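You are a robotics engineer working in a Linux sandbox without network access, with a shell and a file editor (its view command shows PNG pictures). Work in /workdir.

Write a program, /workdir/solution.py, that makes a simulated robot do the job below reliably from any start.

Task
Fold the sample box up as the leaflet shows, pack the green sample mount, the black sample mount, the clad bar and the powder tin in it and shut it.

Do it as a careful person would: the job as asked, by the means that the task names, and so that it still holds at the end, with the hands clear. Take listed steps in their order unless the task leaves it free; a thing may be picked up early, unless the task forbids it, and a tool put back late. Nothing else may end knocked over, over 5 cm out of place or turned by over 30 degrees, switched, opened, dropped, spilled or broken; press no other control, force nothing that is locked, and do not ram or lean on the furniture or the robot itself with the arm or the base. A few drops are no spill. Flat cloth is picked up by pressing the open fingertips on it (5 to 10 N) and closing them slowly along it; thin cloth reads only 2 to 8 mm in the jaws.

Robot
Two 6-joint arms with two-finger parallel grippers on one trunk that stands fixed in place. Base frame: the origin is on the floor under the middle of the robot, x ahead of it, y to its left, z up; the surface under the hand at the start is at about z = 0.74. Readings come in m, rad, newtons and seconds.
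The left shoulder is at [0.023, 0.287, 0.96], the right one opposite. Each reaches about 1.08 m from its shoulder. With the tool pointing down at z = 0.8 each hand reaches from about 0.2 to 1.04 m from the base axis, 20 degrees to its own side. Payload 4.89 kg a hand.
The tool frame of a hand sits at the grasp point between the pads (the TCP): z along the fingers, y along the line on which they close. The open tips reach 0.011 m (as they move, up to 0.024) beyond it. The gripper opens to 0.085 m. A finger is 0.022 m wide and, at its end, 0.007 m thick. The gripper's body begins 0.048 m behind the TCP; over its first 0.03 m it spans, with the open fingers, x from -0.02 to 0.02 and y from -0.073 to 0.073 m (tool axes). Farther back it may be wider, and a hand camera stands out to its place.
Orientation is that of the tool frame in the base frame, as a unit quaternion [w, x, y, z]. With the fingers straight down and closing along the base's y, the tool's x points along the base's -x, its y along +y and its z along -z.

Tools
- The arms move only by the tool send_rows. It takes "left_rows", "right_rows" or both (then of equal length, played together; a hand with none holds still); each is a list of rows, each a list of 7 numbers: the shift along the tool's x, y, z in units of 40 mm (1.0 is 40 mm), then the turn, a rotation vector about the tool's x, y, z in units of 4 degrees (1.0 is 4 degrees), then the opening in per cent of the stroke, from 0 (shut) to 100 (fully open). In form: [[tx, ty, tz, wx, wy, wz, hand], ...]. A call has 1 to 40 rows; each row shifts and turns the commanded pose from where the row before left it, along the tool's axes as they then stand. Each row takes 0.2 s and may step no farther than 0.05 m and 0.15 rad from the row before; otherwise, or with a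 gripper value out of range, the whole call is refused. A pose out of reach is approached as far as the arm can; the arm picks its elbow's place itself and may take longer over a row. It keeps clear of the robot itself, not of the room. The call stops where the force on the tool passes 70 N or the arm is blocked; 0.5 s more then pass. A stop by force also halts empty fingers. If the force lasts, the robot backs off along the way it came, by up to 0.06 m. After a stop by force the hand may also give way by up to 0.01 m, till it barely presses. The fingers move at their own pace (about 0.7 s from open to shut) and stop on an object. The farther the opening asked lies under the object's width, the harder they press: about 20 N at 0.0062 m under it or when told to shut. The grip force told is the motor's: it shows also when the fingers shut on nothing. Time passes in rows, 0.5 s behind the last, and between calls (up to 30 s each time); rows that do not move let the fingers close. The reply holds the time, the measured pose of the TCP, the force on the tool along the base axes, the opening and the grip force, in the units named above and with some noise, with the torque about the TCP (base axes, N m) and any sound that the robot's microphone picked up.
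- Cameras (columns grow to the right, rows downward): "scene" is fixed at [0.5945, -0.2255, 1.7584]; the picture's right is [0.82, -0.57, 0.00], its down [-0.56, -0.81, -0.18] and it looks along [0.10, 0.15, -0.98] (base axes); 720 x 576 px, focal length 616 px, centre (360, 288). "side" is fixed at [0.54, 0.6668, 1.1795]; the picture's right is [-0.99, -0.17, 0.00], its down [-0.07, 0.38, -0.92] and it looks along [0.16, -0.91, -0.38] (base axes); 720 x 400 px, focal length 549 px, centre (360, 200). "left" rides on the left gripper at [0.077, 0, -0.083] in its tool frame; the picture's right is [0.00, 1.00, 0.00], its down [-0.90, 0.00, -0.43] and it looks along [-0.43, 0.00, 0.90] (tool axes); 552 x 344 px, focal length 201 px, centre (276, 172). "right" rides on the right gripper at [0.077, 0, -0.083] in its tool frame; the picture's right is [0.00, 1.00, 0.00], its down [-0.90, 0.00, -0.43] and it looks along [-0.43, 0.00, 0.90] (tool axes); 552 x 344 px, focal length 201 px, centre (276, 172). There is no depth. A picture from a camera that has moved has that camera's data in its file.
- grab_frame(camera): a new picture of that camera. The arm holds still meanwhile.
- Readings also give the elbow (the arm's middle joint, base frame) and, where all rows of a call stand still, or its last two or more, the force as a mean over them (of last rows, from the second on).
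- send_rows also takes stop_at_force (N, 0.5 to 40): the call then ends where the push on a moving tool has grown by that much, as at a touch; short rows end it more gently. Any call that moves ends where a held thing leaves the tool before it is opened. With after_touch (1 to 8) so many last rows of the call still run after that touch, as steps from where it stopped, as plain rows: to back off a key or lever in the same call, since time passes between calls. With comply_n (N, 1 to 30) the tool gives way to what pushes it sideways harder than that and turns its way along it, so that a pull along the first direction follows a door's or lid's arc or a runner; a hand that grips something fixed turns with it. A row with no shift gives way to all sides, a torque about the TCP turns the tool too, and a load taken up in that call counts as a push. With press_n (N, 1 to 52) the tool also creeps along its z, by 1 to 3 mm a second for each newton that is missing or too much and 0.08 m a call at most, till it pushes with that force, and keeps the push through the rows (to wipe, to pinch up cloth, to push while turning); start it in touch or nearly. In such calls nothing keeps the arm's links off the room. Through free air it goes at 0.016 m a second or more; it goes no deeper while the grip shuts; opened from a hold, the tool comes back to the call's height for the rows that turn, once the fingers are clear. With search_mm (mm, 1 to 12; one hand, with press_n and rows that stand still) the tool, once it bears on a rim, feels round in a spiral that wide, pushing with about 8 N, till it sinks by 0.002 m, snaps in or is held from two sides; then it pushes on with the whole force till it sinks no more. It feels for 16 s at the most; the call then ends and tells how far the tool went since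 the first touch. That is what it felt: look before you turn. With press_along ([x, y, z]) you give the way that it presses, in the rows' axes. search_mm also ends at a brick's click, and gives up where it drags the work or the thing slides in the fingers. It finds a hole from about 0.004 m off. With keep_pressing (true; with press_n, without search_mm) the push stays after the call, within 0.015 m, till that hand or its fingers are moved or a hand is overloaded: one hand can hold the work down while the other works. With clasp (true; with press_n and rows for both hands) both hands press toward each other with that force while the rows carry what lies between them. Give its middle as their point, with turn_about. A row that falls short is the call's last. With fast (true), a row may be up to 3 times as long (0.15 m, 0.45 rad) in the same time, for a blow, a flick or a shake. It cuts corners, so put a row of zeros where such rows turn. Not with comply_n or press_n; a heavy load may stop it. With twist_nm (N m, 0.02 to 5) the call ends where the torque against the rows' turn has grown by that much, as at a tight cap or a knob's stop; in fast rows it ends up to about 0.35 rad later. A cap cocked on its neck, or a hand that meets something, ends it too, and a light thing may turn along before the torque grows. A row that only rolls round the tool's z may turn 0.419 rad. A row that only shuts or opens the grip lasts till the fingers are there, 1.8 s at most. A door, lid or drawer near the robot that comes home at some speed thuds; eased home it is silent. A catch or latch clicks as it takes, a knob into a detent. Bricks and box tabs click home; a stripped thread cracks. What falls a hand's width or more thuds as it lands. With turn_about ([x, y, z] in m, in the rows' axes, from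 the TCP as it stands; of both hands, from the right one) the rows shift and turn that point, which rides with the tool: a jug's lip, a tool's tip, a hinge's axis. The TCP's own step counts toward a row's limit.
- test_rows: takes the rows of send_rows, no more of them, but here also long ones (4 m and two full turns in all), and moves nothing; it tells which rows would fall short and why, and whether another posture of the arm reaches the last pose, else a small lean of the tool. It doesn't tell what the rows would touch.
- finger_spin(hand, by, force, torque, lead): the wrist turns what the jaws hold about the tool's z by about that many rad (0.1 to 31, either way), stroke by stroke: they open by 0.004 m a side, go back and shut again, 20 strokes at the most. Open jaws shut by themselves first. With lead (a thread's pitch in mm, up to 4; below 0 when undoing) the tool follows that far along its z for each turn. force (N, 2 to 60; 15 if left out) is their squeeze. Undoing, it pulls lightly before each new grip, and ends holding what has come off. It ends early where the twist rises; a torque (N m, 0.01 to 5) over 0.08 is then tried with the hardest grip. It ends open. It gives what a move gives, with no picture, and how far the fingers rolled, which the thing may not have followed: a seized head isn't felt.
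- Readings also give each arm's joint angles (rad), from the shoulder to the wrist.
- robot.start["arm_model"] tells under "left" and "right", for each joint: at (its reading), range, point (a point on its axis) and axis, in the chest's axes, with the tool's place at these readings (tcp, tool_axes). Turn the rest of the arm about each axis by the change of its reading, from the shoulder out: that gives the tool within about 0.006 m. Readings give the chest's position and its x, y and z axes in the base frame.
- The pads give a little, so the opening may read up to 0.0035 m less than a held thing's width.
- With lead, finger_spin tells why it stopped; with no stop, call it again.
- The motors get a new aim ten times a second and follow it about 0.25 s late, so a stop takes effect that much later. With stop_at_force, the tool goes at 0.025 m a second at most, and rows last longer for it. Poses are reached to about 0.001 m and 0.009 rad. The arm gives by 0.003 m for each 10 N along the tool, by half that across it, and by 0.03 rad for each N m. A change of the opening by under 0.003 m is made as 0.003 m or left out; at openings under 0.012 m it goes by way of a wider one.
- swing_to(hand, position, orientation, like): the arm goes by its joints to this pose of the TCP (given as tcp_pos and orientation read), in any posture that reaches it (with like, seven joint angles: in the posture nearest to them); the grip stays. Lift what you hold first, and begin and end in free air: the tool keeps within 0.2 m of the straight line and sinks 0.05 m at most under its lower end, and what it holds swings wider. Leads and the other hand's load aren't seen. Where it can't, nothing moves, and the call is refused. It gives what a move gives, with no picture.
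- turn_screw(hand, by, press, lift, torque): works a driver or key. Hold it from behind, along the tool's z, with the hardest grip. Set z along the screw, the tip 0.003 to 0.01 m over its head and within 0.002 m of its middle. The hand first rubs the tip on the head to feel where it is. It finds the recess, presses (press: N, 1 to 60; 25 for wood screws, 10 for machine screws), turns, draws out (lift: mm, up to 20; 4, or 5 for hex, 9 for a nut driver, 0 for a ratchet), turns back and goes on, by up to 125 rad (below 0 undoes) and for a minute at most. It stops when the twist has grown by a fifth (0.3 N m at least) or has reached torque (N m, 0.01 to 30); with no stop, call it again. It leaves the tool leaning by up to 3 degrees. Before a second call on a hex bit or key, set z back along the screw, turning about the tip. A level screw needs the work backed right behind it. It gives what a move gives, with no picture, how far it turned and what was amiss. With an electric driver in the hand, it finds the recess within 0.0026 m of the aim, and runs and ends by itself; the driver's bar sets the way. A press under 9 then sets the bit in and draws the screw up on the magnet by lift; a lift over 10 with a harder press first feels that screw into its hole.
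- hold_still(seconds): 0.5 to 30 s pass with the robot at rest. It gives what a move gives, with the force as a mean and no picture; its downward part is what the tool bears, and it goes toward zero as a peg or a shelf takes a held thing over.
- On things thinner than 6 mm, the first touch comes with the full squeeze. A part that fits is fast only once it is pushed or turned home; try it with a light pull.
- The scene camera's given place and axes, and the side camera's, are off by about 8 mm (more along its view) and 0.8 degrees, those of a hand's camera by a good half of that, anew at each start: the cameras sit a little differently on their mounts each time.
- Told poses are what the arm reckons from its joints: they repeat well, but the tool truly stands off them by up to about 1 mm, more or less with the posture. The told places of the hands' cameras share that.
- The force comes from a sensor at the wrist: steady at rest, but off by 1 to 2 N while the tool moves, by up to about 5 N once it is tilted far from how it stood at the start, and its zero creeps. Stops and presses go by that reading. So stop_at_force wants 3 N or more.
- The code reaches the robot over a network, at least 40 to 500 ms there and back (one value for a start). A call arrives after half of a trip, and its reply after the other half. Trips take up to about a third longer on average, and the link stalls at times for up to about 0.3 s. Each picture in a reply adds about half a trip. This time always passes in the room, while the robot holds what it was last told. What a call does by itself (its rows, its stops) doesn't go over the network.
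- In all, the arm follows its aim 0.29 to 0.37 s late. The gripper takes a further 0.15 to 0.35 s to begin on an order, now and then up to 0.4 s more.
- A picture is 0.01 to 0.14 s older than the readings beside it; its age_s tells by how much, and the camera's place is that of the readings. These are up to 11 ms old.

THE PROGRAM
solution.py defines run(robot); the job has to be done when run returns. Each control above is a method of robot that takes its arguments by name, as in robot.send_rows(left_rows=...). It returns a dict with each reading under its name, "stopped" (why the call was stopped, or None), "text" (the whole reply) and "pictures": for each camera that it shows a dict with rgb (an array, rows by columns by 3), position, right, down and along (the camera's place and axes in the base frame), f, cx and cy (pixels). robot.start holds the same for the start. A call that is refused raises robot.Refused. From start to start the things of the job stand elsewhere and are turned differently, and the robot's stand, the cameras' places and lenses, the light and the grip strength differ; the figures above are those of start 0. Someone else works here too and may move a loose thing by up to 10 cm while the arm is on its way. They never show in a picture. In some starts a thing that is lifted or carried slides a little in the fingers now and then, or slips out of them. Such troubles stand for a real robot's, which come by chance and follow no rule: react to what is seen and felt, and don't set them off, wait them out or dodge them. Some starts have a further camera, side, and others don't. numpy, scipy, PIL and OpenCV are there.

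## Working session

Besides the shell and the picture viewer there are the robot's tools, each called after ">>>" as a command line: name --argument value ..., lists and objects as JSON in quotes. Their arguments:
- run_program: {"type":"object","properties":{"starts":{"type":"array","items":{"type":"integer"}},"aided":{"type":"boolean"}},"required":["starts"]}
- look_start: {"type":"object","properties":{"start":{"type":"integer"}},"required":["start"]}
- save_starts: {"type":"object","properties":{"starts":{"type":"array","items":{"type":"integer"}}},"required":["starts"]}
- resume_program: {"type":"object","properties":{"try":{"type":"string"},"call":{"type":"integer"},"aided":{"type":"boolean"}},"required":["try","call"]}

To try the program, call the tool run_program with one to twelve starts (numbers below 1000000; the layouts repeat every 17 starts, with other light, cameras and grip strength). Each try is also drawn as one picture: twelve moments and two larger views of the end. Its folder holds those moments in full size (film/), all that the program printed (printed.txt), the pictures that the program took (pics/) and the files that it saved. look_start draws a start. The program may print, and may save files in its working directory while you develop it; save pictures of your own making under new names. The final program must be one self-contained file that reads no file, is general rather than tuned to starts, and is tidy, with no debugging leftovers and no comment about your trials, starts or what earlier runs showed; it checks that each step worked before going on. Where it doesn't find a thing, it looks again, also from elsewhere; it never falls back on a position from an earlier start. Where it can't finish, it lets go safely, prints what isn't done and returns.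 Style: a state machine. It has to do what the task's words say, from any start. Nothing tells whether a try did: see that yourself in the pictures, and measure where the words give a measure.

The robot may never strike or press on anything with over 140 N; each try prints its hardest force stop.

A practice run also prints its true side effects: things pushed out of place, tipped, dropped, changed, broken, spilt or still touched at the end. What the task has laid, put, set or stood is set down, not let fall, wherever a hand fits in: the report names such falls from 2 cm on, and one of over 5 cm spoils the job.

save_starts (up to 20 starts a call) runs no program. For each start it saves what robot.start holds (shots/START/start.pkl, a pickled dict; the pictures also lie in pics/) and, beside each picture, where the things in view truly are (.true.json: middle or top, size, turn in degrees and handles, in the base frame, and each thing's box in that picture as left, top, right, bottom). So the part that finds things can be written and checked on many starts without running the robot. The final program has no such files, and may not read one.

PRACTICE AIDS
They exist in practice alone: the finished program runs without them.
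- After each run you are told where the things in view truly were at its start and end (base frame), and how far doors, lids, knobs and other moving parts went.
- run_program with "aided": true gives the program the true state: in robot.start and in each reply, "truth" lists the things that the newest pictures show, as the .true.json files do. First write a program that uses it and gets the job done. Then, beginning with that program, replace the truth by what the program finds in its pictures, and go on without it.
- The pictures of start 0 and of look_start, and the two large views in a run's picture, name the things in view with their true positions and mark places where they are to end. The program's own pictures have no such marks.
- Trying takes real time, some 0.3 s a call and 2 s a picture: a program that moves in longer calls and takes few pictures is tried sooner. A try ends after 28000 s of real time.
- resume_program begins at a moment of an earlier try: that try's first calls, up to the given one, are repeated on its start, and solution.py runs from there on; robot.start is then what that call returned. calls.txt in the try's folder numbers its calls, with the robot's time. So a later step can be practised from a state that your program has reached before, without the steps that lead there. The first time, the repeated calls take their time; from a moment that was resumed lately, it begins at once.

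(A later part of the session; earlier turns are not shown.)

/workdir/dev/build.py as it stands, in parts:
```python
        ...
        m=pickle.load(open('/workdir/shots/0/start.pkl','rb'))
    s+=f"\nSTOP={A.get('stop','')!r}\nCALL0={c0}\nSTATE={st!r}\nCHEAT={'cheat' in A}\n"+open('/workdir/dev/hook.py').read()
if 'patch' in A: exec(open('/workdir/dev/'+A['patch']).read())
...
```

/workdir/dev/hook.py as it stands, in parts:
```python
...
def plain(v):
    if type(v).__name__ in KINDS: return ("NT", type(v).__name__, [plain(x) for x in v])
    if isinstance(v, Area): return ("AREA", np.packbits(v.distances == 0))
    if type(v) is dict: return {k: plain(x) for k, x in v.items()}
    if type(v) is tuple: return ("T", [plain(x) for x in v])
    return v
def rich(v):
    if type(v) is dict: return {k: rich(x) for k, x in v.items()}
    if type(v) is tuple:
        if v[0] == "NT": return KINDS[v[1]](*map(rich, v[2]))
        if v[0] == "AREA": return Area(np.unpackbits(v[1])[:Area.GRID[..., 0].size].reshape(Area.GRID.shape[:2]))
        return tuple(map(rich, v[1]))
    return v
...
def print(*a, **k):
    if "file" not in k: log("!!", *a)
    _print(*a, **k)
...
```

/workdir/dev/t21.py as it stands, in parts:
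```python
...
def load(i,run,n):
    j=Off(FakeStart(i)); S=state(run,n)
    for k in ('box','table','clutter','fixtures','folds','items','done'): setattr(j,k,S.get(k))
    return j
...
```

```bash
cd /workdir && cat src/10_head.py src/40_robot.py src/45_plans.py; cat dev/p_drop2.py
```

```text
"""Folds the sample box, packs the two mounts, the clad bar and the powder tin, and shuts it.

Lengths are in mm and angles in degrees. "Table" coordinates are those of the robot's base, with
z = 0 on the table top. "Box" coordinates have their origin under the middle of the box's floor,
x toward the lid and y to the left of that.
"""
import re
from collections import Counter, namedtuple
from functools import cached_property
from itertools import product

import cv2
import numpy as np
from scipy.spatial.transform import Rotation

TABLE_TOP = np.array([0.0, 0.0, 740.0])
X, Y, Z = np.eye(3)


# ---------------------------------------------------------------- geometry

def vec(*values):
    return np.array(values, float)


def unit(v):
    return np.asarray(v, float) / np.linalg.norm(v, axis=-1, keepdims=True)


def sin(angle):
    return np.sin(np.radians(angle))


def cos(angle):
    return np.cos(np.radians(angle))


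def wrap(angle):
    return (angle + 180.0) % 360.0 - 180.0


def ramp(values, low, high):
    return np.clip((values - low) / (high - low), 0, 1)


def heading(angle):
    return vec(cos(angle), sin(angle), 0)


def bearing(v):
    return float(np.degrees(np.arctan2(v[1], v[0])))


def turn(axis, angle):
    x, y, z = unit(axis)
    k = np.array([[0, -z, y], [z, 0, -x], [-y, x, 0]])
    return np.eye(3) + sin(angle) * k + (1 - cos(angle)) * k @ k


def from_base(point):
    return np.asarray(point, float) * 1000.0 - TABLE_TOP


def inside(outline, points):
    """Which of the points lie within the polygon."""
    x, y = points[..., 0, None], points[..., 1, None]
    (x0, y0), (x1, y1) = outline[:, :2].T, np.roll(outline[:, :2], -1, 0).T
    crossing = ((y0 > y) != (y1 > y)) & (x < x0 + (y - y0) * (x1 - x0) / (y1 - y0 + 1e-9))
    return crossing.sum(-1) % 2 == 1


class Place(namedtuple("Place", "x y yaw")):
    """Where something stands on the table."""

    @property
    def origin(self):
        return vec(self.x, self.y, 0)

    @property
    def axes(self):
        return turn(Z, self.yaw)

    def to_table(self, points):
        return np.asarray(points, float) @ self.axes.T + self.origin

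    def from_table(self, points):
        return (np.asarray(points, float) - self.origin) @ self.axes


# ---------------------------------------------------------------- the robot

HANDS = ("left", "right")
OTHER = {"left": "right", "right": "left"}
SIDE = {"left": 1, "right": -1}
STROKE = 85.3
BACK_EDGE = (-11, 0, 0)
Pose = namedtuple("Pose", "point axes opening step", defaults=(0.0, 40.0))
TABLE = Place(0, 0, 0)


class Trouble(Exception):
    """A step did not go as it should."""


def tip_length(opening):
    """How far the fingertips reach beyond the TCP."""
    return float(np.sqrt(57.5 ** 2 - (opening / 2 - 5.7) ** 2) - 33)


def down(camera, lean=0.0, toward=None):
    """Tool axes with the fingers down, the camera on this heading and the wrist leaning."""
    x = heading(camera)
    return turn(np.cross(Z, heading(camera if toward is None else toward)), lean) \
        @ np.stack([x, np.cross(-Z, x), -Z], 1)


def tip_pose(place, point, axes, opening=0.0, edge=(0, 0, 0)):
    """The pose that brings the fingertips (or one edge of them) to a point, in a place's axes."""
    axes = place.axes @ axes
    return Pose(place.to_table(point) - axes @ (vec(*edge) + Z * tip_length(opening)), axes, opening)


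def raised(pose, by):
    return pose._replace(point=pose.point + Z * by)


def slow(step, *poses):
    return [pose._replace(step=step) for pose in poses]


def gripper_balls(pose):
    """Balls (x, y, z, radius) that roughly fill the gripper and its camera."""
    tip, half = tip_length(pose.opening), pose.opening / 2
    balls = [(77, 0, -90, 24), (0, 0, -85, 36), (0, 0, -115, 40), (0, 0, -155, 40)]
    for s in (1, -1):
        balls += [(x, s * (half + 3.5), tip - z, 6.5) for x in (5, -5) for z in (6, 15)]
        balls += [(0, s * (half + 5), tip - 28, 13)]
        balls += [(0, s * ((half + 11) * (1 - t) + (46 + half / 5) * t), (tip - 44) * (1 - t) - 62 * t, 18)
                  for t in (0, 0.33, 0.67, 1)]
    balls = np.array(balls)
    return np.c_[pose.point + balls[:, :3] @ pose.axes.T, balls[:, 3]]


class Arm:
    """The kinematics of one arm, to tell what it reaches and where its links then are."""

    JOINTS = [0, 1, 3, 4, 5, 6]

    def __init__(self, start, hand):
        model = start["arm_model"][hand]
        chest = from_base(start["chest position"])
        self.zero, self.limits, points, self.ways = (
            np.array(model[key])[self.JOINTS] for key in ("at", "range", "point", "axis"))
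        self.points = chest + 1000 * points
        self.tool = Pose(chest + 1000 * np.array(model["tcp"]),
                         Rotation.from_matrix(np.array(model["tool_axes"]).T).as_matrix())

    def chain(self, angles):
        """The tool's place and axes at these joint angles, and each joint's place and axis."""
        axes, shift, points, ways = np.eye(3), np.zeros(3), [], []
        for point, way, angle in zip(self.points, self.ways, np.degrees(angles - self.zero)):
            points.append(axes @ point + shift)
            ways.append(axes @ way)
            joint = turn(ways[-1], angle)
            axes, shift = joint @ axes, joint @ (shift - points[-1]) + points[-1]
        return axes @ self.tool.point + shift, axes @ self.tool.axes, np.array(points), np.array(ways)

    def solve(self, pose):
        """Joint angles for the pose with the elbow well bent, or None."""
        angles = self.zero
        for _ in range(30):
            point, axes, points, ways = self.chain(angles)
            miss = np.r_[pose.point - point, 300 * Rotation.from_matrix(pose.axes @ axes.T).as_rotvec()]
            if np.abs(miss).max() < 0.5:
                return angles if angles[2] > 0.3 else None
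            slopes = np.vstack([np.cross(ways, point - points).T, 300 * ways.T])
            change = slopes.T @ np.linalg.solve(slopes @ slopes.T + 10 * np.eye(6), miss)
            angles = np.clip(angles + change / max(1, np.abs(change).max() / 0.4),
                             self.limits[:, 0] + 0.1, self.limits[:, 1] - 0.1)
        return None

    def within_reach(self, pose):
        """The pose, drawn back toward the shoulder as far as it takes to reach it."""
        back = unit((self.points[0] - pose.point) * (1, 1, 0))
        drawn = (pose._replace(point=pose.point + back * by) for by in range(0, 160, 20))
        return next((near for near in drawn if self.solve(near) is not None), pose)

    def balls(self, angles):
        """Balls that roughly fill the links."""
        point, axes, joints, _ = self.chain(angles)
        across, wrist = unit(joints[1] - joints[0]), point - 242 * axes[:, 2]
        links = [(joints[1], joints[2] + 131 * across, 58), (joints[2] + 131 * across, joints[2], 58),
                 (joints[2], joints[3], 44), (joints[3] - 15 * across, joints[4], 42),
                 (joints[4] + 30 * unit(joints[4] - wrist), wrist, 42),
                 (wrist - 25 * axes[:, 2], point - 170 * axes[:, 2], 42)]
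        return np.array([(*(a + (b - a) * t), radius) for a, b, radius in links
                         for t in np.linspace(0, 1, int(np.linalg.norm(b - a) / 35) + 2)])


class Hands:
    """Moves the two hands through poses given in table coordinates."""

    GIVE = vec(0.2, 0.2, 0.4)  # mm per newton along the tool's axes

    def __init__(self, robot):
        self.robot = robot
        self.reply = robot.start
        self.arms = {hand: Arm(robot.start, hand) for hand in HANDS}
        self.aim = {hand: self.measured(hand) for hand in HANDS}
        self.clicks = 0

    def measured(self, hand):
        w, *xyz = self.reply[hand + "_orientation"]
        return Pose(from_base(self.reply[hand + "_tcp_pos"]), Rotation.from_quat([*xyz, w]).as_matrix(),
                    min(self.opening(hand), STROKE))

    def opening(self, hand):
        return max(0.0, 1000 * self.reply[hand + "_opening"])

    def force(self, hand):
        return np.array(self.reply[hand + "_contact_force"])

    def tip(self, hand, edge=(0, 0, 0)):
        pose = self.measured(hand)
        return pose.point + pose.axes @ (vec(*edge) + Z * tip_length(pose.opening))

    def balls(self, hand):
        angles = np.array(self.reply[hand + "_joint angles"])[Arm.JOINTS]
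        return np.vstack([self.arms[hand].balls(angles), gripper_balls(self.measured(hand))])

    def take_aim(self, hand, loaded=True):
        """Reckons the arm's aim anew from where the tool is and what pushes it."""
        point, axes, *_ = self.measured(hand)
        if loaded:
            point = point - axes @ (self.GIVE * (axes.T @ self.force(hand)))
        self.aim[hand] = Pose(point, axes, self.aim[hand].opening)

    def listen(self, reply):
        self.clicks += sum(line.count("click") for line in reply["text"].split("\n") if "heard" in line)
        return reply

    def picture(self, camera):
        return self.listen(self.robot.grab_frame(camera=camera))["pictures"][camera]

    def wait(self, seconds):
        self.reply = self.listen(self.robot.hold_still(seconds=seconds))

    def row_poses(self, ways):
        """Cuts the ways into rows; hands that move together keep step from pose to pose."""
        now, rows = {hand: self.aim[hand] for hand in ways}, []
        for k in range(max(map(len, ways.values()))):
            goal = {hand: way[min(k, len(way) - 1)] for hand, way in ways.items()}
            twist = {h: Rotation.from_matrix(now[h].axes.T @ goal[h].axes).as_rotvec() for h in ways}
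            count = int(np.ceil(max(max(np.linalg.norm(goal[h].point - now[h].point) / goal[h].step,
                                        np.linalg.norm(twist[h]) / 0.13, 1) for h in ways) - 1e-6))
            for t in np.arange(1, count + 1) / count:
                rows.append({h: Pose(now[h].point + t * (goal[h].point - now[h].point),
                                     now[h].axes @ Rotation.from_rotvec(t * twist[h]).as_matrix(),
                                     now[h].opening + t * (goal[h].opening - now[h].opening))
                             for h in ways})
            now = goal
        return rows

    def row(self, hand, pose):
        last, self.aim[hand] = self.aim[hand], pose
        twist = Rotation.from_matrix(last.axes.T @ pose.axes).as_rotvec()
        return [*map(float, last.axes.T @ (pose.point - last.point) / 40),
                *map(float, np.degrees(twist) / 4), float(np.clip(100 * pose.opening / STROKE, 0, 100))]

    def move_both(self, ways, holding=False, **options):
        """Plays the ways. Tells whether a touch, or the loss of what the hand is holding, cut them short.

        Card that merely slides off the fingers also stops a call; the ways then go on from there.
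        """
        rows = self.row_poses(ways)
        for first in range(0, len(rows), 40):
            steps = {hand + "_rows": [self.row(hand, row[hand]) for row in rows[first:first + 40]] for hand in ways}
            self.reply = self.listen(self.robot.send_rows(**steps, **options))
            stop = self.reply["stopped"]
            meant = {hand: self.aim[hand].point for hand in ways}
            if stop or "press_n" in options:
                for hand in ways:
                    self.take_aim(hand)
            if stop and "left the tool" in stop:
                played = sum(map(int, re.findall(r"stopped in row (\d+)", self.reply["text"])[:1]))
                rest = rows[np.clip(first + played - 1, first, len(rows) - 1):]
                return holding or self.move_both({hand: [row[hand] for row in rest] for hand in ways}, **options)
            if stop and "changed" in stop and "stop_at_force" in options:
                return True
            if stop:
                raise Trouble(stop)
            for hand in ways:
                if "press_n" not in options and np.linalg.norm(self.measured(hand).point - meant[hand]) > 35:
                    self.take_aim(hand)
                    raise Trouble(f"the {hand} hand fell short")
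        return False

    def move(self, hand, *poses, **options):
        return self.move_both({hand: poses}, **options)

    def shift(self, hand, by, step=40.0, **options):
        pose = self.aim[hand]
        return self.move(hand, pose._replace(point=pose.point + by, step=step), **options)

    def feel(self, hand, by, force=4.0):
        """Moves gently until something is touched; tells whether it was."""
        return self.shift(hand, by, 3.0, stop_at_force=force)

    def lower(self, **goals):
        """Brings the hands down gently through what should be free air."""
        if self.move_both({hand: slow(5, goal) for hand, goal in goals.items()}, stop_at_force=7):
            raise Trouble("the fingers came down on something")

    def grip(self, hand, opening, rows=4):
        self.move(hand, *[self.aim[hand]._replace(opening=opening)] * rows)

    def press(self, hand, force, shift=(0, 0, 0)):
        """Presses straight down, and keeps pressing until the hand is moved."""
        pose = self.aim[hand]
        self.move(hand, *[pose._replace(point=pose.point + shift)] * 6, press_n=force, keep_pressing=True,
                  press_along=[float(v) for v in pose.axes.T @ -Z])

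    def travel_way(self, hand, goal, height):
        """Up, across with the fingertips at least this high, and down to the goal."""
        start, end = (self.arms[hand].within_reach(raised(pose, max(0, height + 6 - gripper_balls(pose)[4:, 2].min())))
                      for pose in (self.aim[hand]._replace(step=40.0), goal._replace(step=40.0)))
        middle = Pose((start.point + end.point) / 2, down(180), end.opening)
        if Rotation.from_matrix(start.axes.T @ end.axes).magnitude() > 2.0:
            return [start, middle, end, goal]
        return [start, end, end, goal]

    def travel(self, height, **goals):
        self.move_both({hand: self.travel_way(hand, goal, height) for hand, goal in goals.items()})
        for hand in goals:
            if np.linalg.norm(self.measured(hand).point - self.aim[hand].point) > 2.5:
                self.take_aim(hand, loaded=False)
                self.move(hand, goals[hand])


# ---------------------------------------------------------------- planning

PIVOT = vec(30, 0, 0)
WORK_SPACE = np.array([(-200, -165, 0), (325, -165, 0), (325, 165, 0), (-200, 165, 0)], float)
CARRY_HEIGHT = 49.0
UNDER_LID = 32.0
Grasp = namedtuple("Grasp", "hand width camera lean")


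def stations(table):
    """Where the box is worked on: with its front over the table's edge, and with its lid in reach."""
    x, y = np.clip(600, table.front + 100, table.front + 125), min(-150, table.line - 170)
    return Place(x, y, 5), Place(min(x, 600), y, 5)


def between(start, end, count):
    """Places that take the blank from one place to another, turning it about its pivot."""
    a, b = start.to_table(PIVOT), end.to_table(PIVOT)
    return [about_pivot(a + t * (b - a), start.yaw + t * wrap(end.yaw - start.yaw))
            for t in np.arange(1, count + 1) / count]


def about_pivot(point, yaw):
    return Place(*(point - turn(Z, yaw) @ PIVOT)[:2], wrap(yaw))


def strokes(start, goal):
    """The places between strokes. A wide turn is made on the spot, with the lid going round the right."""
    twist = (goal.yaw - start.yaw + 150) % 360 - 150
    if abs(twist) <= 45:
        return [goal]
    spot, count = goal.to_table(PIVOT) - 25 * Y, int(np.ceil(abs(twist) / 55))
    there = int(np.linalg.norm(start.to_table(PIVOT) - spot) < 50)
    return [about_pivot(spot, start.yaw + twist * k / count) for k in range(there, count)] + [goal]


def drag_grips(start, goal, table, arms):
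    """Where and how each hand presses on the flat blank to drag it.

    A large panel rubs on the table far from the finger and is hard to turn, so the ears come first.
    """
    halfway = between(start, goal, 2)[0].yaw
    axes = {hand: down(90 * s - halfway, 15, 145 * s - halfway) for hand, s in SIDE.items()}
    ears = np.array([(95 * e, 111 * s, 0) for e in (1, -1) for s in (1, -1)], float)
    paths = np.array([place.to_table(ears) for place in [start] + between(start, goal, 4)])
    ears = [ears[k] for k in np.argsort(paths[..., 1].mean(0)) if paths[:, k, 0].min() > table.front + 45]
    if len(ears) > 1:
        grips = {"left": (ears[-1], axes["left"]), "right": (ears[0], axes["right"])}
        angles = [arms[hand].solve(tip_pose(place, *grips[hand])) for hand in HANDS for place in (start, goal)]
        if all(a is not None and a[2] > 0.7 for a in angles):
            return grips
    return {hand: (PIVOT + heading(90 * s - halfway) * 105, axes[hand]) for hand, s in SIDE.items()}


def room_needed(box, folds, goals, works):
    """The part of the table that the blank sweeps on its way and that the fingers need round it."""
    places = [box]
    for goal in goals:
        places += between(places[-1], goal, 12)
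    return Area.within([outline for place in places for outline in folded_outlines(place, folds)]
                       + [place.to_table(WORK_SPACE) for place in works])


def carried(pose, start, end):
    """The pose, moved along with something that goes from one place to another."""
    return pose._replace(point=end.to_table(start.from_table(pose.point)),
                         axes=end.axes @ start.axes.T @ pose.axes)


def grasp_pose(grasp, place, lift=0.0, spread=0.0):
    """The hand at an item, the lowest edge of its fingertips just over the item's foot."""
    axes = down(grasp.camera, grasp.lean)
    pose = tip_pose(place, Z * (3.5 + 11 * abs(sin(grasp.lean)) + lift), axes, grasp.width)
    return pose._replace(opening=min(grasp.width + spread, STROKE))


def grasps(shape, leans):
    """Ways to take an item; the camera's heading counts from the item's own."""
    if shape.is_round:
        ways = [(shape.width, camera) for camera in range(0, 360, 15)]
    else:
        ways = [(shape.width, 0), (shape.width, 180), (shape.length, 90), (shape.length, 270)]
    return [Grasp(hand, width, camera, lean) for hand in HANDS for width, camera in ways for lean in leans]


class Surroundings:
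    """What a hand has to keep clear of while it moves one item."""

    def __init__(self, arms, table, clutter, box, folds, others):
        self.arms, self.table, self.clutter = arms, table, clutter
        solids = [other.points(-depth) for other in others for depth in (0, 9, 18)]
        self.points = np.vstack([folded_rims(box, folds)[0], *solids])
        self.standing = self.points[self.points[:, 2] > 5]

    def table_room(self, spots):
        """How far each spot on the table is from anything, the table's edge included."""
        things = np.linalg.norm(spots[:, None, :2] - self.points[:, :2], axis=2).min(1)
        return np.min([things, self.clutter.distance(spots), spots[:, 0] - self.table.front], 0)

    def hand_room(self, pose):
        """The gripper's least distance from anything. Clutter, its height unknown, counts less higher up."""
        balls = gripper_balls(pose)
        middles, radii = balls[:, :3], balls[:, 3]
        things = np.linalg.norm(middles[:, None] - self.standing, axis=2).min(1)
        clutter = self.clutter.distance(middles) + 0.6 * np.maximum(middles[:, 2] - radii - 25, 0)
        return (np.minimum(things, clutter) - radii).min()

    def arm_fits(self, hand, pose):
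        """Whether the arm reaches the pose without winding up its wrist or nearing the wall."""
        angles = self.arms[hand].solve(pose) if abs(wrap(bearing(pose.axes[:, 0]))) > 55 else None
        if angles is None:
            return False
        balls = np.vstack([self.arms[hand].balls(angles), gripper_balls(pose)])
        return (balls[:, 1] - np.minimum(1.6 * balls[:, 3], balls[:, 3] + 15)).min() > self.table.wall

    def choose(self, options, least=1.0):
        """Of (choice, hand, poses, cost), the roomiest and cheapest choice that the arm can do."""
        rooms = [min(self.hand_room(pose) for pose in poses) for _, _, poses, _ in options]
        for k in np.argsort([cost - min(room, 20) for (*_, cost), room in zip(options, rooms)]):
            choice, hand, poses, _ = options[k]
            if rooms[k] > least and all(self.arm_fits(hand, pose) for pose in poses):
                return choice
        return None


def grasp_cost(grasp, place, box):
    """Upright grasps across the narrow way, by the hand on that side, come first."""
    across = SIDE[grasp.hand] * (place.y - box.y) < -60
    return abs(grasp.lean) / 4 + grasp.width / 10 + 25 * across \
        + abs(wrap(place.yaw + grasp.camera - 180)) / 40
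a='''        if hands.move(hand, *poses, holding=True) or hands.opening(hand) < grasp.width - 6:
'''
assert s.count(a)==1
s=s.replace(a,'''        if len(way) > 1 and name not in self.fallen and not (np.abs(self.box.from_table(place.origin)[:2]) < 95).all():
            rng = np.random.default_rng(int(abs(place.x * 1000 + place.y * 77))); y = rng.uniform(%s)
            rows = [row[hand] for row in hands.row_poses({hand: poses})]
            k = max(j for j, p in enumerate(rows) if abs(self.box.from_table(p.point)[1]) > y or j == 0)
            g, e = rows[k], rows[min(k + 1, len(rows) - 1)]; a, b = (abs(self.box.from_table(p.point)[1]) for p in (g, e))
            at = g._replace(point=g.point + np.clip((a - y) / max(a - b, 1), 0, 1) * (e.point - g.point))
            hands.move(hand, *rows[:k + 1], at)
            hands.grip(hand, grasp.width + 8); self.carrying = None; self.fallen.add(name)
            raise Trouble(f"dropped for the test at {y:.0f}")
'''%A['range']+a)
```

```bash
cd /workdir && python3 - <<'E'
s=open('dev/hook.py').read()
s=s.replace('''    if type(v) is tuple: return ("T", [plain(x) for x in v])
''','''    if type(v) is tuple: return ("T", [plain(x) for x in v])
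    if type(v) is list: return [plain(x) for x in v]
''')
s=s.replace('''def rich(v):
''','''def rich(v):
    if type(v) is list: return [rich(x) for x in v]
''')
open('dev/hook.py','w').write(s)
E
ls runs/070_start189 | head -80; grep -n -E "^(==|!!|   (items|carry|draw))" runs/070_start189/log.txt | tail -60 | cut -c1-330
```

```text
calls.txt
film
film.png
log.txt
pics
printed.txt
shots.pkl
solution.py
state_0.pkl
state_118.pkl
state_13.pkl
state_137.pkl
state_166.pkl
state_181.pkl
state_224.pkl
state_239.pkl
state_25.pkl
state_253.pkl
state_280.pkl
state_309.pkl
state_334.pkl
state_358.pkl
state_384.pkl
state_398.pkl
state_41.pkl
state_419.pkl
state_431.pkl
state_450.pkl
state_464.pkl
state_479.pkl
state_493.pkl
state_508.pkl
state_523.pkl
state_538.pkl
state_552.pkl
state_567.pkl
state_57.pkl
state_582.pkl
state_87.pkl
332:== after #398 next ('pack', 'green sample mount') box [ 642.3 -150.9    4.4] cpu 70 true rfe:90 rs:90 bw:38 rbe:89 fw:89 wt:89 ls:89 iw:90 l:18 lbe:90 lfe:90 rw:66 lw:66 lf:67
337:   items#402 scene green [767.5 150.    0. ] miss 3.0 powde [ 852.  -467.5    0. ] miss 0.5 clad  [ 674. -387.  157.] miss 0.0 black [691.  63.   0.] miss 2.0
338:   carry green sample mount ('left', 40, 210, 0) [ 615.3 -119.   -25.6]
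345:!! pack green sample mount: dropped for the test at 123
353:   items#419 scene powde [ 852.  -467.5    0. ] miss 0.5 clad  [ 674.5 -387.5  157. ] miss 0.7 black [691.5  62.5   0. ] miss 1.6 green [619.   -9.5   0. ] miss 2.5
354:== after #419 next ('pack', 'green sample mount') box [ 642.1 -150.9    4.4] cpu 77 true rfe:90 rs:90 bw:38 rbe:89 fw:89 wt:89 ls:89 iw:90 l:18 lbe:90 lfe:90 rw:66 lw:66 lf:67
357:   items#421 scene powde [ 852.  -467.5    0. ] miss 0.5 clad  [ 674. -387.  158.] miss 0.0 black [691.5  62.5   0. ] miss 1.6 green [619.   -9.5   0. ] miss 2.5
358:   carry green sample mount ('left', 40, 135, 0) [ 615.3 -119.    49.4]
368:== after #431 next ('pack', 'black sample mount') box [ 641.9 -151.     4.4] cpu 79 true rfe:90 rs:90 bw:38 rbe:89 fw:89 wt:89 ls:89 iw:90 l:18 lbe:90 lfe:90 rw:66 lw:66 lf:67
372:   items#434 scene powde [ 852.  -467.5    0. ] miss 0.5 clad  [ 674. -387.  158.] miss 0.0 black [691.   62.5   0. ] miss 1.5 green [ 615.3 -119.    49.4] miss 1.7
373:   carry black sample mount ('left', 40, 180, 0) [ 669.2 -114.8    4.4]
380:!! pack black sample mount: dropped for the test at 114
387:   items#450 scene powde [ 852.  -467.5    0. ] miss 0.5 clad  [ 674.5 -387.5  157. ] miss 0.7 green [ 615.6 -119.1   49.4] miss 1.1 black[side] [657.5 -38.5   3. ] miss 3.5
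388:== after #450 next ('pack', 'black sample mount') box [ 642.2 -151.1    4.4] cpu 85 true rfe:90 rs:90 bw:38 rbe:89 fw:89 wt:89 ls:89 iw:90 l:18 lbe:90 lfe:90 rw:66 lw:66 lf:67
391:   items#452 scene powde [ 852.  -467.5    0. ] miss 0.5 clad  [ 674.5 -387.5  157. ] miss 0.7 green [ 615.4 -119.2   49.4] miss 0.9 black[side] [657.5 -38.5   3. ] miss 3.5
392:   draw_out black sample mount
396:!! pack black sample mount: the black sample mount is not under the fingers
402:   items#464 scene powde [ 852.  -467.5    0. ] miss 0.5 clad  [ 674. -387.  157.] miss 0.0 green [ 615.8 -119.    49.4] miss 1.3 black[side] [658.5 -36.5  11. ] miss 1.6
403:== after #464 next ('pack', 'black sample mount') box [ 642.4 -151.1    4.4] cpu 90 true rfe:90 rs:90 bw:38 rbe:89 fw:89 wt:89 ls:89 iw:90 l:18 lbe:90 lfe:90 rw:66 lw:66 lf:67
406:   items#466 scene powde [ 852.  -467.5    0. ] miss 0.5 clad  [ 674. -387.  158.] miss 0.0 green [ 615.4 -119.2   49.4] miss 0.9 black[side] [661.5 -38.    1. ] miss 2.5
407:   draw_out black sample mount
412:!! pack black sample mount: the black sample mount is not under the fingers
418:   items#479 scene powde [ 852.  -467.5    0. ] miss 0.5 clad  [ 674. -387.  157.] miss 0.0 green [ 615.8 -119.    49.4] miss 1.3 black[side] [657.5 -38.5   3. ] miss 3.5
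419:== after #479 next ('pack', 'black sample mount') box [ 642.4 -151.     4.4] cpu 95 true rfe:90 rs:90 bw:38 rbe:89 fw:89 wt:89 ls:89 iw:90 l:18 lbe:90 lfe:90 rw:66 lw:66 lf:67
422:   items#481 scene powde [ 852.  -467.5    0. ] miss 0.5 clad  [ 674.5 -387.5  157. ] miss 0.7 green [ 615.4 -119.2   49.4] miss 0.9 black[side] [660.5 -37.   13. ] miss 1.1
423:   draw_out black sample mount
427:!! pack black sample mount: the black sample mount is not under the fingers
433:   items#493 scene powde [ 852.  -467.5    0. ] miss 0.5 clad  [ 674.5 -387.5  158. ] miss 0.7 green [ 615.6 -119.    49.4] miss 1.1 black[side] [660.5 -37.   13. ] miss 1.1
434:== after #493 next ('pack', 'black sample mount') box [ 642.1 -151.1    4.4] cpu 100 true rfe:90 rs:90 bw:38 rbe:89 fw:89 wt:89 ls:89 iw:90 l:18 lbe:90 lfe:90 rw:66 lw:66 lf:67
437:   items#495 scene powde [ 852.  -467.5    0. ] miss 0.5 clad  [ 674.5 -387.   157. ] miss 0.5 green [ 615.4 -119.2   49.4] miss 0.9 black[side] [658.5 -37.   10. ] miss 1.8
438:   draw_out black sample mount
442:!! pack black sample mount: the black sample mount is not under the fingers
449:   items#508 scene powde [ 852.  -467.5    0. ] miss 0.5 clad  [ 674.5 -387.5  157. ] miss 0.7 green [ 615.5 -119.2   49.4] miss 0.9 black[side] [658.5 -36.5  13. ] miss 1.6
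450:== after #508 next ('pack', 'black sample mount') box [ 642.1 -151.3    4.4] cpu 105 true rfe:90 rs:90 bw:38 rbe:89 fw:89 wt:89 ls:89 iw:90 l:18 lbe:90 lfe:90 rw:66 lw:66 lf:67
453:   items#510 scene powde [ 852.  -467.5    0. ] miss 0.5 clad  [ 674. -387.  158.] miss 0.0 green [ 615.4 -119.2   49.4] miss 0.9 black[side] [660.5 -36.5  18. ] miss 0.7
454:   draw_out black sample mount
458:!! pack black sample mount: the black sample mount is not under the fingers
465:   items#523 scene powde [ 852.  -467.5    0. ] miss 0.5 clad  [ 674. -387.  158.] miss 0.0 green [ 615.9 -119.1   49.4] miss 1.3 black[side] [658.5 -36.5  10. ] miss 1.6
466:== after #523 next ('pack', 'black sample mount') box [ 642.5 -151.1    4.4] cpu 110 true rfe:90 rs:90 bw:38 rbe:89 fw:89 wt:89 ls:89 iw:90 l:18 lbe:90 lfe:90 rw:66 lw:66 lf:67
469:   items#525 scene powde [ 852.  -467.5    0. ] miss 0.5 clad  [ 674.5 -387.5  157. ] miss 0.7 green [ 615.4 -119.2   49.4] miss 0.9 black[side] [658.5 -36.5  11. ] miss 1.6
470:   draw_out black sample mount
474:!! pack black sample mount: the black sample mount is not under the fingers
481:   items#538 scene powde [ 852.  -467.5    0. ] miss 0.5 clad  [ 674.5 -387.5  157. ] miss 0.7 green [ 615.6 -119.1   49.4] miss 1.1 black[side] [658. -39.   2.] miss 3.6
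482:== after #538 next ('pack', 'black sample mount') box [ 642.2 -151.1    4.4] cpu 115 true rfe:90 rs:90 bw:38 rbe:89 fw:89 wt:89 ls:89 iw:90 l:18 lbe:90 lfe:90 rw:66 lw:66 lf:67
485:   items#540 scene powde [ 852.  -467.5    0. ] miss 0.5 clad  [ 674.5 -387.5  157. ] miss 0.7 green [ 615.4 -119.2   49.4] miss 0.9 black[side] [657.5 -38.5   3. ] miss 3.5
486:   draw_out black sample mount
490:!! pack black sample mount: the black sample mount is not under the fingers
496:   items#552 scene powde [ 852.  -467.5    0. ] miss 0.5 clad  [ 674.5 -387.5  157. ] miss 0.7 green [ 615.6 -119.    49.4] miss 1.2 black[side] [657.5 -38.5   3. ] miss 3.5
497:== after #552 next ('pack', 'black sample mount') box [ 642.2 -151.1    4.4] cpu 120 true rfe:90 rs:90 bw:38 rbe:89 fw:89 wt:89 ls:89 iw:90 l:18 lbe:90 lfe:90 rw:66 lw:66 lf:67
501:   items#555 scene powde [ 852.  -467.5    0. ] miss 0.5 clad  [ 674. -387.  158.] miss 0.0 green [ 615.4 -119.2   49.4] miss 0.9 black[side] [657.5 -38.5   2. ] miss 3.5
502:   draw_out black sample mount
506:!! pack black sample mount: the black sample mount is not under the fingers
512:   items#567 scene powde [ 852.  -467.5    0. ] miss 0.5 clad  [ 674.5 -387.5  157. ] miss 0.7 green [ 615.8 -119.    49.4] miss 1.3 black[side] [657.5 -38.5   3. ] miss 3.5
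513:== after #567 next ('pack', 'black sample mount') box [ 642.3 -151.     4.4] cpu 124 true rfe:90 rs:90 bw:38 rbe:89 fw:89 wt:89 ls:89 iw:90 l:18 lbe:90 lfe:90 rw:66 lw:66 lf:67
516:   items#569 scene powde [ 852.  -467.5    0. ] miss 0.5 clad  [ 674.5 -387.5  157. ] miss 0.7 green [ 615.4 -119.2   49.4] miss 0.9 black[side] [657.5 -38.5   3. ] miss 3.5
517:   draw_out black sample mount
521:!! pack black sample mount: the black sample mount is not under the fingers
528:   items#582 scene powde [ 852.  -467.5    0. ] miss 0.5 clad  [ 674. -387.  158.] miss 0.0 green [ 615.6 -119.1   49.4] miss 1.1 black[side] [657.5 -38.5   3. ] miss 3.5
529:== after #582 next ('pack', 'black sample mount') box [ 642.2 -151.2    4.4] cpu 129 true rfe:90 rs:90 bw:38 rbe:89 fw:89 wt:89 ls:89 iw:90 l:18 lbe:90 lfe:90 rw:66 lw:66 lf:67
533:!! Gave up at 'pack black sample mount'. Not done: packing the black sample mount, packing the clad bar, packing the powder tin, shutting the box.
```

```bash
cd /workdir && sed -n '/^# -* *.*item/,$p' src/30_vision.py | head -260; grep -n "class \|^def " src/30_vision.py src/20_box.py
```

```text
src/30_vision.py:4:class View:
src/30_vision.py:99:def expected_edges(view, place, folds):
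src/30_vision.py:130:def find_edges(expected, reach):
src/30_vision.py:142:def edge_misses(edges, place, folds):
src/30_vision.py:150:def settle(misses, values, prior, spread, scale, robust=True):
src/30_vision.py:165:def fit_box(views, place, folds, loose=(), reaches=(8, 4, 2.5)):
src/30_vision.py:181:def calibrate(views, places):
src/30_vision.py:223:def table_grid(step, z, x, y):
src/30_vision.py:228:def table_spots(step, x, y):
src/30_vision.py:232:def spots_round(middle, reach, step):
src/30_vision.py:236:def folded_outlines(place, folds):
src/30_vision.py:241:def fill(shape, outlines):
src/30_vision.py:248:def search_box(view, folds, near=None, within=150, yaws=None):
src/30_vision.py:274:def scan_fold(views, place, folds, name):
src/30_vision.py:289:def best(fits):
src/30_vision.py:293:def fit_folds(views, place, folds, loose):
src/30_vision.py:306:class Area:
src/30_vision.py:323:def opened(mask, width):
src/30_vision.py:330:def find_table(view, box):
src/30_vision.py:343:def find_clutter(view, table, box, folds, items):
src/30_vision.py:355:class Shape(namedtuple("Shape", "length width height mirror colour face")):
src/30_vision.py:390:class Item(namedtuple("Item", "shape place")):
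src/30_vision.py:406:class ItemFinder:
src/20_box.py:8:def mirrored(half):
src/20_box.py:12:def box_panels():
src/20_box.py:43:def panel_frames(place, folds):
src/20_box.py:54:def on_blank(points):
src/20_box.py:58:def rim_points(spacing=4.0):
src/20_box.py:80:def folded_rims(place, folds):
src/20_box.py:88:def card_between(place, folds, eye, points):
src/20_box.py:104:def whiteness(upward):
```

```bash
cd /workdir && sed -n 380,412p runs/070_start189/log.txt | cut -c1-260; sed -n 350,503p src/30_vision.py; ls runs/070_start189/pics | tail -30; python3 - <<'E'
import pickle
d=pickle.load(open('runs/070_start189/state_450.pkl','rb'))
for n,t in d['T'].items():
    if 'sample box ' not in n: print(n,t)
E
```

```text
!! pack black sample mount: dropped for the test at 114
#442 928s  |l [10.4 113.9 56. ] e[-0.  0.  0.4] F[0 0 1] o61.9 
#443 929s  |l [10.5 114.  60.2] e[0.1 0.1 0.7] F[0 0 0] o61.9 
#444 930s  |r [-346.3 -183.2 235.5] e[0. 0.2 0.1] F[0 1 1] o0.0 
#445 935s  |l [-267.4 573.7 237.1] e[1.3 0.4 1.3] F[0 -1 1] o0.0 |r [-346.2 -183.2 235.5] e[0.8 -0.4 -0.3] F[0 0 1] o0.0 
#447 940s  |l [45.7 199.8 211. ] e[0.5 0.4 1.1] F[0 0 0] o0.0 |r [14.8 -199.8 209.3] e[0. -0.5 -0.6] F[-1 1 0] o0.0 
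   look#450 match 0.75 doubt 0.12 moved [0.3 0.1] 0.0 miss [0.2 0.9] 0.4 bw 37/38
   items#450 scene powde [ 852.  -467.5    0. ] miss 0.5 clad  [ 674.5 -387.5  157. ] miss 0.7 green [ 615.6 -119.1   49.4] miss 1.1 black[side] [657.5 -38.5   3. ] miss 3.5
== after #450 next ('pack', 'black sample mount') box [ 642.2 -151.1    4.4] cpu 85 true rfe:90 rs:90 bw:38 rbe:89 fw:89 wt:89 ls:89 iw:90 l:18 lbe:90 lfe:90 rw:66 lw:66 lf:67
#451 948s  |l [-267.9 573.6 237.2] e[1.1 0.2 1.4] F[0 -1 1] o0.0 |r [-346.8 -183.3 235.2] e[0.5 -0.5 -0.6] F[0 1 0] o0.0 
   look#452 match 0.91 doubt 0.18 moved [-0.2 -0.1] 0.0 miss [-0.1  0.7] 0.4 bw 37/38
   items#452 scene powde [ 852.  -467.5    0. ] miss 0.5 clad  [ 674.5 -387.5  157. ] miss 0.7 green [ 615.4 -119.2   49.4] miss 0.9 black[side] [657.5 -38.5   3. ] miss 3.5
   draw_out black sample mount
#453 954s  |l [24.2 106.5 100.2] e[0.2 0.2 1.2] F[4 3 0] o0.0 
#455 957s s |l [21.3 114.  60.9] e[-0.3 -0. -0.1] F[3 3 0] o0.0 
#456 960s s |l [22.1 114.  32.3] e[0.4 0. -0.7] F[4 3 0] o0.0 
!! pack black sample mount: the black sample mount is not under the fingers
#457 961s  |l [21.7 114.4 59.9] e[0.4 1.3 0.2] F[4 3 -1] o0.0 
#458 962s  |r [-346.3 -183.2 235.2] e[0.  0. -0.1] F[0 1 0] o0.0 
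#459 967s  |l [-269.2 574.6 236.8] e[-0.5 0.9 1. ] F[0 -1 0] o0.0 |r [-347.2 -183.2 235.2] e[-0.3 -0.5 -0.6] F[0 1 0] o0.0 
#461 972s  |l [45.9 201.6 210.3] e[0.6 2.1 0.4] F[0 0 1] o0.0 |r [14.1 -200.1 210.9] e[-0.8 -0.6 1. ] F[-1 1 0] o0.0 
   look#464 match 0.76 doubt 0.12 moved [0.5 0.1] 0.0 miss [0.4 0.9] 0.4 bw 37/38
   items#464 scene powde [ 852.  -467.5    0. ] miss 0.5 clad  [ 674. -387.  157.] miss 0.0 green [ 615.8 -119.    49.4] miss 1.3 black[side] [658.5 -36.5  11. ] miss 1.6
== after #464 next ('pack', 'black sample mount') box [ 642.4 -151.1    4.4] cpu 90 true rfe:90 rs:90 bw:38 rbe:89 fw:89 wt:89 ls:89 iw:90 l:18 lbe:90 lfe:90 rw:66 lw:66 lf:67
#465 980s  |l [-269.2 574.7 236. ] e[-0.3 1.1 0.2] F[0 0 0] o0.0 |r [-348.5 -182.8 235.4] e[-1.1 -0.1 -0.4] F[0 0 0] o0.0 
   look#466 match 0.91 doubt 0.18 moved [-0.5 -0.2] -0.0 miss [-0.1  0.7] 0.4 bw 37/38
   items#466 scene powde [ 852.  -467.5    0. ] miss 0.5 clad  [ 674. -387.  158.] miss 0.0 green [ 615.4 -119.2   49.4] miss 0.9 black[side] [661.5 -38.    1. ] miss 2.5
   draw_out black sample mount
#467 986s  |r [29.3 104.2 98.8] e[1.5 -2.2 -0.2] F[0 -2 1] o0.0 
#468 987s  |r [27.7 107.2 99.2] e[-0.2 0.7 0.2] F[0 -2 0] o0.0 
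#470 990s s |r [23. 108.9 60.7] e[0.2 -0.5 -0.3] F[0 -2 1] o0.0 
#471 993s s |r [23.1 109.  32.7] e[0.3 -0.4 -0.3] F[0 -2 1] o0.0 
!! pack black sample mount: the black sample mount is not under the fingers
    return Area(opened(~bare & view.shows(grid) & (grid[..., 0] > table.front), 8))


# ---------------------------------------------------------------- the things to pack

class Shape(namedtuple("Shape", "length width height mirror colour face")):
    """An item's size as it lies, how high its side mirrors the table, and its looks."""

    @property
    def is_round(self):
        return self.length == self.width

    def rim(self, yaw):
        """Points round the footprint, about its middle, and the outward normals there."""
        if self.is_round:
            normals = np.array([heading(angle) for angle in range(0, 360, 15)])
            return normals * self.width / 2, normals
        rim = [(s * X * self.length / 2 + t * Y * self.width, s * X)
               for s in (1, -1) for t in np.linspace(-0.35, 0.35, 5)]
        rim += [(s * Y * self.width / 2 + t * X * self.length, s * Y)
                for s in (1, -1) for t in np.linspace(-0.42, 0.42, 8)]
        return np.array(rim).transpose(1, 0, 2) @ turn(Z, yaw).T

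    def tumbled(self):
        """The same item upside down, on its side and on end. A disc on its rim looks like a smaller block."""
        length, width, height = self[:3]
        upright = [(0.92 * width, height, 0.85 * width, 0.2 * width)] if self.is_round \
            else [(length, height, width, 0), (width, height, length, 0)]
        return [Shape(*size, "green" if self.colour == "green" else "grey", "plain") for size in [self[:4], *upright]]


ITEMS = {
    "green sample mount": Shape(40, 40, 20, 0, "green", "bright"),
    "black sample mount": Shape(40, 40, 20, 0, "grey", "bright"),
    "clad bar": Shape(60, 28, 18, 0, "grey", "rough"),
    "powder tin": Shape(47, 47, 24, 16, "blue", "bright"),
}
PACKING = dict(zip(ITEMS, [(-24, 34), (30, 34), (32, -33), (-23, -33)]))


class Item(namedtuple("Item", "shape place")):
    """How and where an item lies."""

    @property
    def origin(self):
        return self.place.origin

    def points(self, margin=0.0, levels=(0, 0.5, 1)):
        """Points round its side, at these shares of its height."""
        rim, normals = self.shape.rim(self.place.yaw)
        return np.vstack([self.origin + rim + margin * normals + Z * self.shape.height * t for t in levels])

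    def outline(self, view, margin, levels=(0, 1)):
        return cv2.convexHull(view.pixels(self.points(margin, levels)).astype(np.float32))[:, 0]


class ItemFinder:
    """Finds the items in a view by their colours. On card, which is grey too, their tint and outline tell."""

    def __init__(self, view, box, folds):
        self.view, self.box, self.folds, colours = view, box, folds, view.colours
        card = fill(view.rgb.shape[:2], [view.pixels(o) for o in folded_outlines(box, folds)])
        self.card = cv2.dilate(card, np.ones((5, 5), np.uint8)).astype(np.float32)
        tints = colours["tint"][card * colours["grey"] * (1 - view.covered) > 0.9]
        bluer = ramp(colours["tint"] - np.median(tints), 0.02, 0.06) if len(tints) > 500 else 0
        grey = np.where(self.card > 0, bluer, colours["grey"]).astype(np.float32)
        self.thing = np.clip(grey + colours["green"] + colours["blue"], 0, 1)
        self.unlike_card = np.maximum(self.thing, 1 - ramp(colours["light"], 0.36, 0.5))
        self.light = np.log(colours["light"])
        self.lively = ramp(np.abs(self.light - cv2.blur(self.light, (7, 7))), 0.02, 0.08)
        self.taken, self.stood_on = np.zeros((2, *card.shape), np.float32)

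    def rule_out(self, items):
        """Keeps searches off the parts of the picture that these items fill, and off the ground under them."""
        for mask, levels in ((self.taken, (0, 1)), (self.stood_on, [0])):
            mask[fill(mask.shape, [item.outline(self.view, 0, levels) for item in items]) > 0] = 1

    def shows(self, item):
        """Whether the item's top would be in plain sight."""
        return self.in_sight(item.points(4, [1])).all()

    def in_sight(self, points):
        return self.view.shows(points) & (card_between(self.box, self.folds, self.view.eye, points) == 0)

    def scores(self, shape, middles, yaw):
        """How well the shape would fit the picture at each of these places."""
        view = self.view
        rim, normals = shape.rim(yaw)
        top = middles[:, None] + Z * shape.height
        facing = np.einsum("mnk,nk->mn", view.eye - top - rim, normals) > 0
        edge = top + rim - Z * (shape.height - shape.mirror) * facing[..., None]
        seen = view.shows(edge)
        share = seen / np.maximum(seen.sum(1, keepdims=True), 0.75 * len(rim))
        pixel = np.linalg.norm(view.eye - edge, axis=2, keepdims=True) / view.focal
        contrast = sum(view.at(self.thing, edge - gap * normals) - view.at(self.thing, edge + gap * normals)
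                       for gap in (np.maximum(2, 1.6 * pixel), np.maximum(4.5, 3 * pixel))) / 2
        weakest = np.sort(np.where(seen, contrast, 0.5), 1)[:, :6].mean(1)
        across = np.array([view.at(self.light, edge + gap * normals) for gap in (-3, -1.5, 0, 1.5, 3)])
        steps = ramp(np.abs(across[2:] - across[:-2]), 0.04, 0.13)
        outline = ramp(((0.8 * steps.max(0) + 0.2 * steps[1]) * share).sum(1), 0.55, 1.0)
        if shape.face == "plain":
            outline *= ramp(view.at(self.unlike_card, top + 0.75 * rim).mean(1), 0.25, 0.55)
        else:
            outline *= ramp(view.at(self.lively, top + 0.45 * rim[::2]).mean(1), 0.1, 0.3)
        form = np.maximum(0.75 * (contrast * share).sum(1) + 0.25 * weakest,
                          outline * (view.at(self.card, edge).mean(1) > 0.2))
        own = view.at(view.colours[shape.colour], top + rim - 3.5 * normals).mean(1)
        bright = ramp(view.at(view.colours["light"], top + rim[::4] / 5).mean(1), 0.85, 1.15)
        face = {"bright": 0.7 + 0.3 * bright, "rough": 1 - 0.1 * bright, "plain": 0.85}[shape.face]
        free = view.at(self.taken, top + 0.75 * rim).mean(1) < 0.25
        free &= view.at(self.stood_on, middles[:, None] + rim - 6 * normals).max(1) < 0.5
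        return np.minimum(own / 0.6, 1) * form * face * (free & ~self.cuts_wall(top + rim))

    def cuts_wall(self, rims):
        """Which of the rims would lie partly within the box's walls and partly without."""
        within = (np.abs(self.box.from_table(rims)[..., :2] - (2, 0)) < (72, 91)).all(-1)
        return within.any(1) & ~within.all(1) & (self.folds["front wall"] > 70)

    def best(self, shape, middles, yaws):
        scores = np.array([self.scores(shape, middles, yaw) for yaw in yaws])
        i, j = np.unravel_index(scores.argmax(), scores.shape)
        return middles[j], yaws[i], scores[i, j]

    def locate(self, shape, spots):
        """The best score of the shape near any of the spots, and the item that this makes."""
        middle, yaw, score = self.best(shape, spots, [0] if shape.is_round else np.arange(0, 180, 10.0))
        for step in (1.5, 0.5):
            middle, yaw, score = self.best(shape, spots_round(middle, 3 * step, step),
                                           [0] if shape.is_round else yaw + 2 * step * np.arange(-3, 4))
        return score, Item(shape, Place(middle[0], middle[1], yaw))

    def near(self, item):
        """The item as it lies, if it is about where it was taken to be."""
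        score, found = self.locate(item.shape, spots_round(item.place, 9, 3))
        return found if score > 0.42 else None

    def search(self, wanted, spots):
        """Those of the wanted items that lie at any of the spots in one of their shapes, no two in one spot."""
        view, ring = self.view, np.array([heading(angle) for angle in range(0, 360, 45)])
        marks = (self.thing + self.card * np.maximum(self.unlike_card, self.lively)) * (1 - self.taken)
        spots = spots[self.in_sight(spots + 18 * Z)]
        spots = spots[view.at(marks, spots[:, None] + 13 * ring + 20 * Z).mean(1) > 0.35]
        spots = spots[view.at(self.thing, spots[:, None] + 50 * ring + 10 * Z).mean(1) < 0.6]
        found = {}
        while len(spots):
            fits = [(*self.locate(shape, spots), name) for name in wanted if name not in found
                    for shape in wanted[name]]
            fits = [fit for fit in fits if fit[0] > 0.48]
            if not fits:
                break
            _, item, name = max(fits, key=lambda fit: fit[0] + (fit[1].shape.colour != "grey"))
            found[name] = item
            self.rule_out([item])
        return found
582_left.json
582_left.png
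583_right.json
583_right.png
584_scene.json
584_scene.png
587_scene.json
587_scene.png
589_left.json
589_left.png
595_scene.json
595_scene.png
597_left.json
597_left.png
598_right.json
598_right.png
599_scene.json
599_scene.png
601_scene.json
601_scene.png
603_left.json
603_left.png
610_scene.json
610_scene.png
612_left.json
612_left.png
613_right.json
613_right.png
614_scene.json
614_scene.png
sample box {'name': 'sample box', 'centre': [0.642, -0.152, 0.741], 'size': [0.183, 0.153, 0.003], 'yaw': -86.0, 'tilt': 0, 'foot_top_z': [0.74, 0.743]}
green sample mount {'name': 'green sample mount', 'centre': [0.615, -0.12, 0.753], 'size': [0.04, 0.04, 0.02], 'yaw': 41.0, 'tilt': 0, 'foot_top_z': [0.743, 0.763]}
black sample mount {'name': 'black sample mount', 'centre': [0.66, -0.036, 0.75], 'size': [0.04, 0.04, 0.02], 'yaw': -57.0, 'tilt': 0, 'foot_top_z': [0.74, 0.76]}
clad bar {'name': 'clad bar', 'centre': [0.674, -0.387, 0.749], 'size': [0.06, 0.028, 0.018], 'yaw': -23.0, 'tilt': 0, 'foot_top_z': [0.74, 0.758]}
powder tin {'name': 'powder tin', 'centre': [0.852, -0.468, 0.752], 'size': [0.047, 0.047, 0.024], 'yaw': -11.0, 'tilt': 0, 'foot_top_z': [0.74, 0.764]}
scrap tray {'name': 'scrap tray', 'centre': [0.86, 0.11, 0.752], 'size': [0.12, 0.1, 0.025], 'yaw': -90.0, 'tilt': 0, 'foot_top_z': [0.74, 0.765]}
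union nut {'name': 'union nut', 'centre': [0.78, 0.265, 0.839], 'size': [0.058, 0.058, 0.071], 'yaw': -90.0, 'tilt': 0, 'foot_top_z': [0.804, 0.875]}
outer cone {'name': 'outer cone', 'centre': [0.78, 0.265, 0.876], 'size': [0.044, 0.044, 0.034], 'yaw': -90.0, 'tilt': 0, 'foot_top_z': [0.859, 0.893]}
burnt lens {'name': 'burnt lens', 'centre': [0.75, 0.405, 0.748], 'size': [0.044, 0.044, 0.016], 'yaw': -90.0, 'tilt': 0, 'foot_top_z': [0.74, 0.756]}
```

```bash
cd /workdir && python3 - <<'E'
from PIL import Image
import glob
d='runs/070_start189/pics/'
print(sorted(glob.glob(d+'4[45]*.png')))
a=Image.open(d+'452_scene.png').convert('RGB'); b=Image.open(d+'454_left.png').convert('RGB'); c=Image.open(d+'448_left.png').convert('RGB')
W=Image.new('RGB',(1500,700))
W.paste(a.crop((200,150,440,380)).resize((720,690),Image.LANCZOS),(0,0)); W.paste(b,(730,0)); W.paste(c,(730,350)); W.save('a.png')
E
```

```text
['runs/070_start189/pics/446_scene.png', 'runs/070_start189/pics/449_left.png', 'runs/070_start189/pics/450_right.png', 'runs/070_start189/pics/451_scene.png', 'runs/070_start189/pics/453_scene.png', 'runs/070_start189/pics/455_left.png']Traceback (most recent call last):
  File "<stdin>", line 5, in <module>
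    fp = builtins.open(filename, "rb")
FileNotFoundError: [Errno 2] No such file or directory: 'runs/070_start189/pics/452_scene.png'
```

View /workdir/a.png

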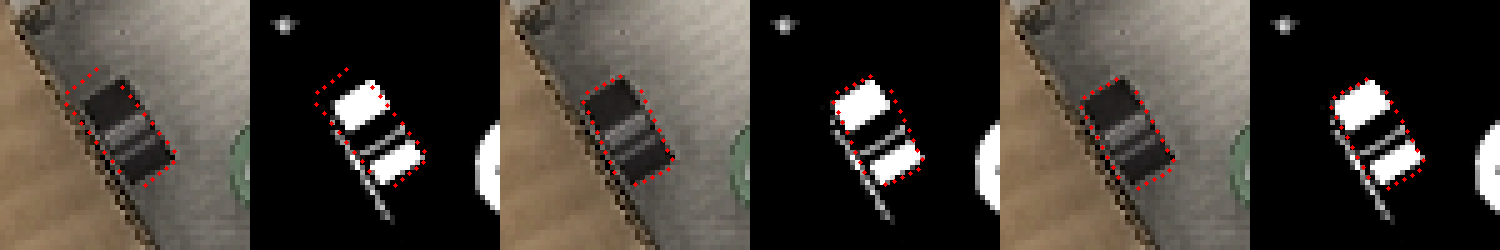

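```bash
cd /workdir && python3 - <<'E'
from PIL import Image
import glob
d='runs/070_start189/pics/'
a=Image.open(d+'453_scene.png').convert('RGB'); b=Image.open(d+'455_left.png').convert('RGB'); c=Image.open(d+'449_left.png').convert('RGB')
W=Image.new('RGB',(1300,700))
W.paste(a.crop((200,150,440,380)).resize((720,690),Image.LANCZOS),(0,0)); W.paste(b,(730,0)); W.paste(c,(730,350)); W.save('a.png')
E
```

```text
(no output)
```

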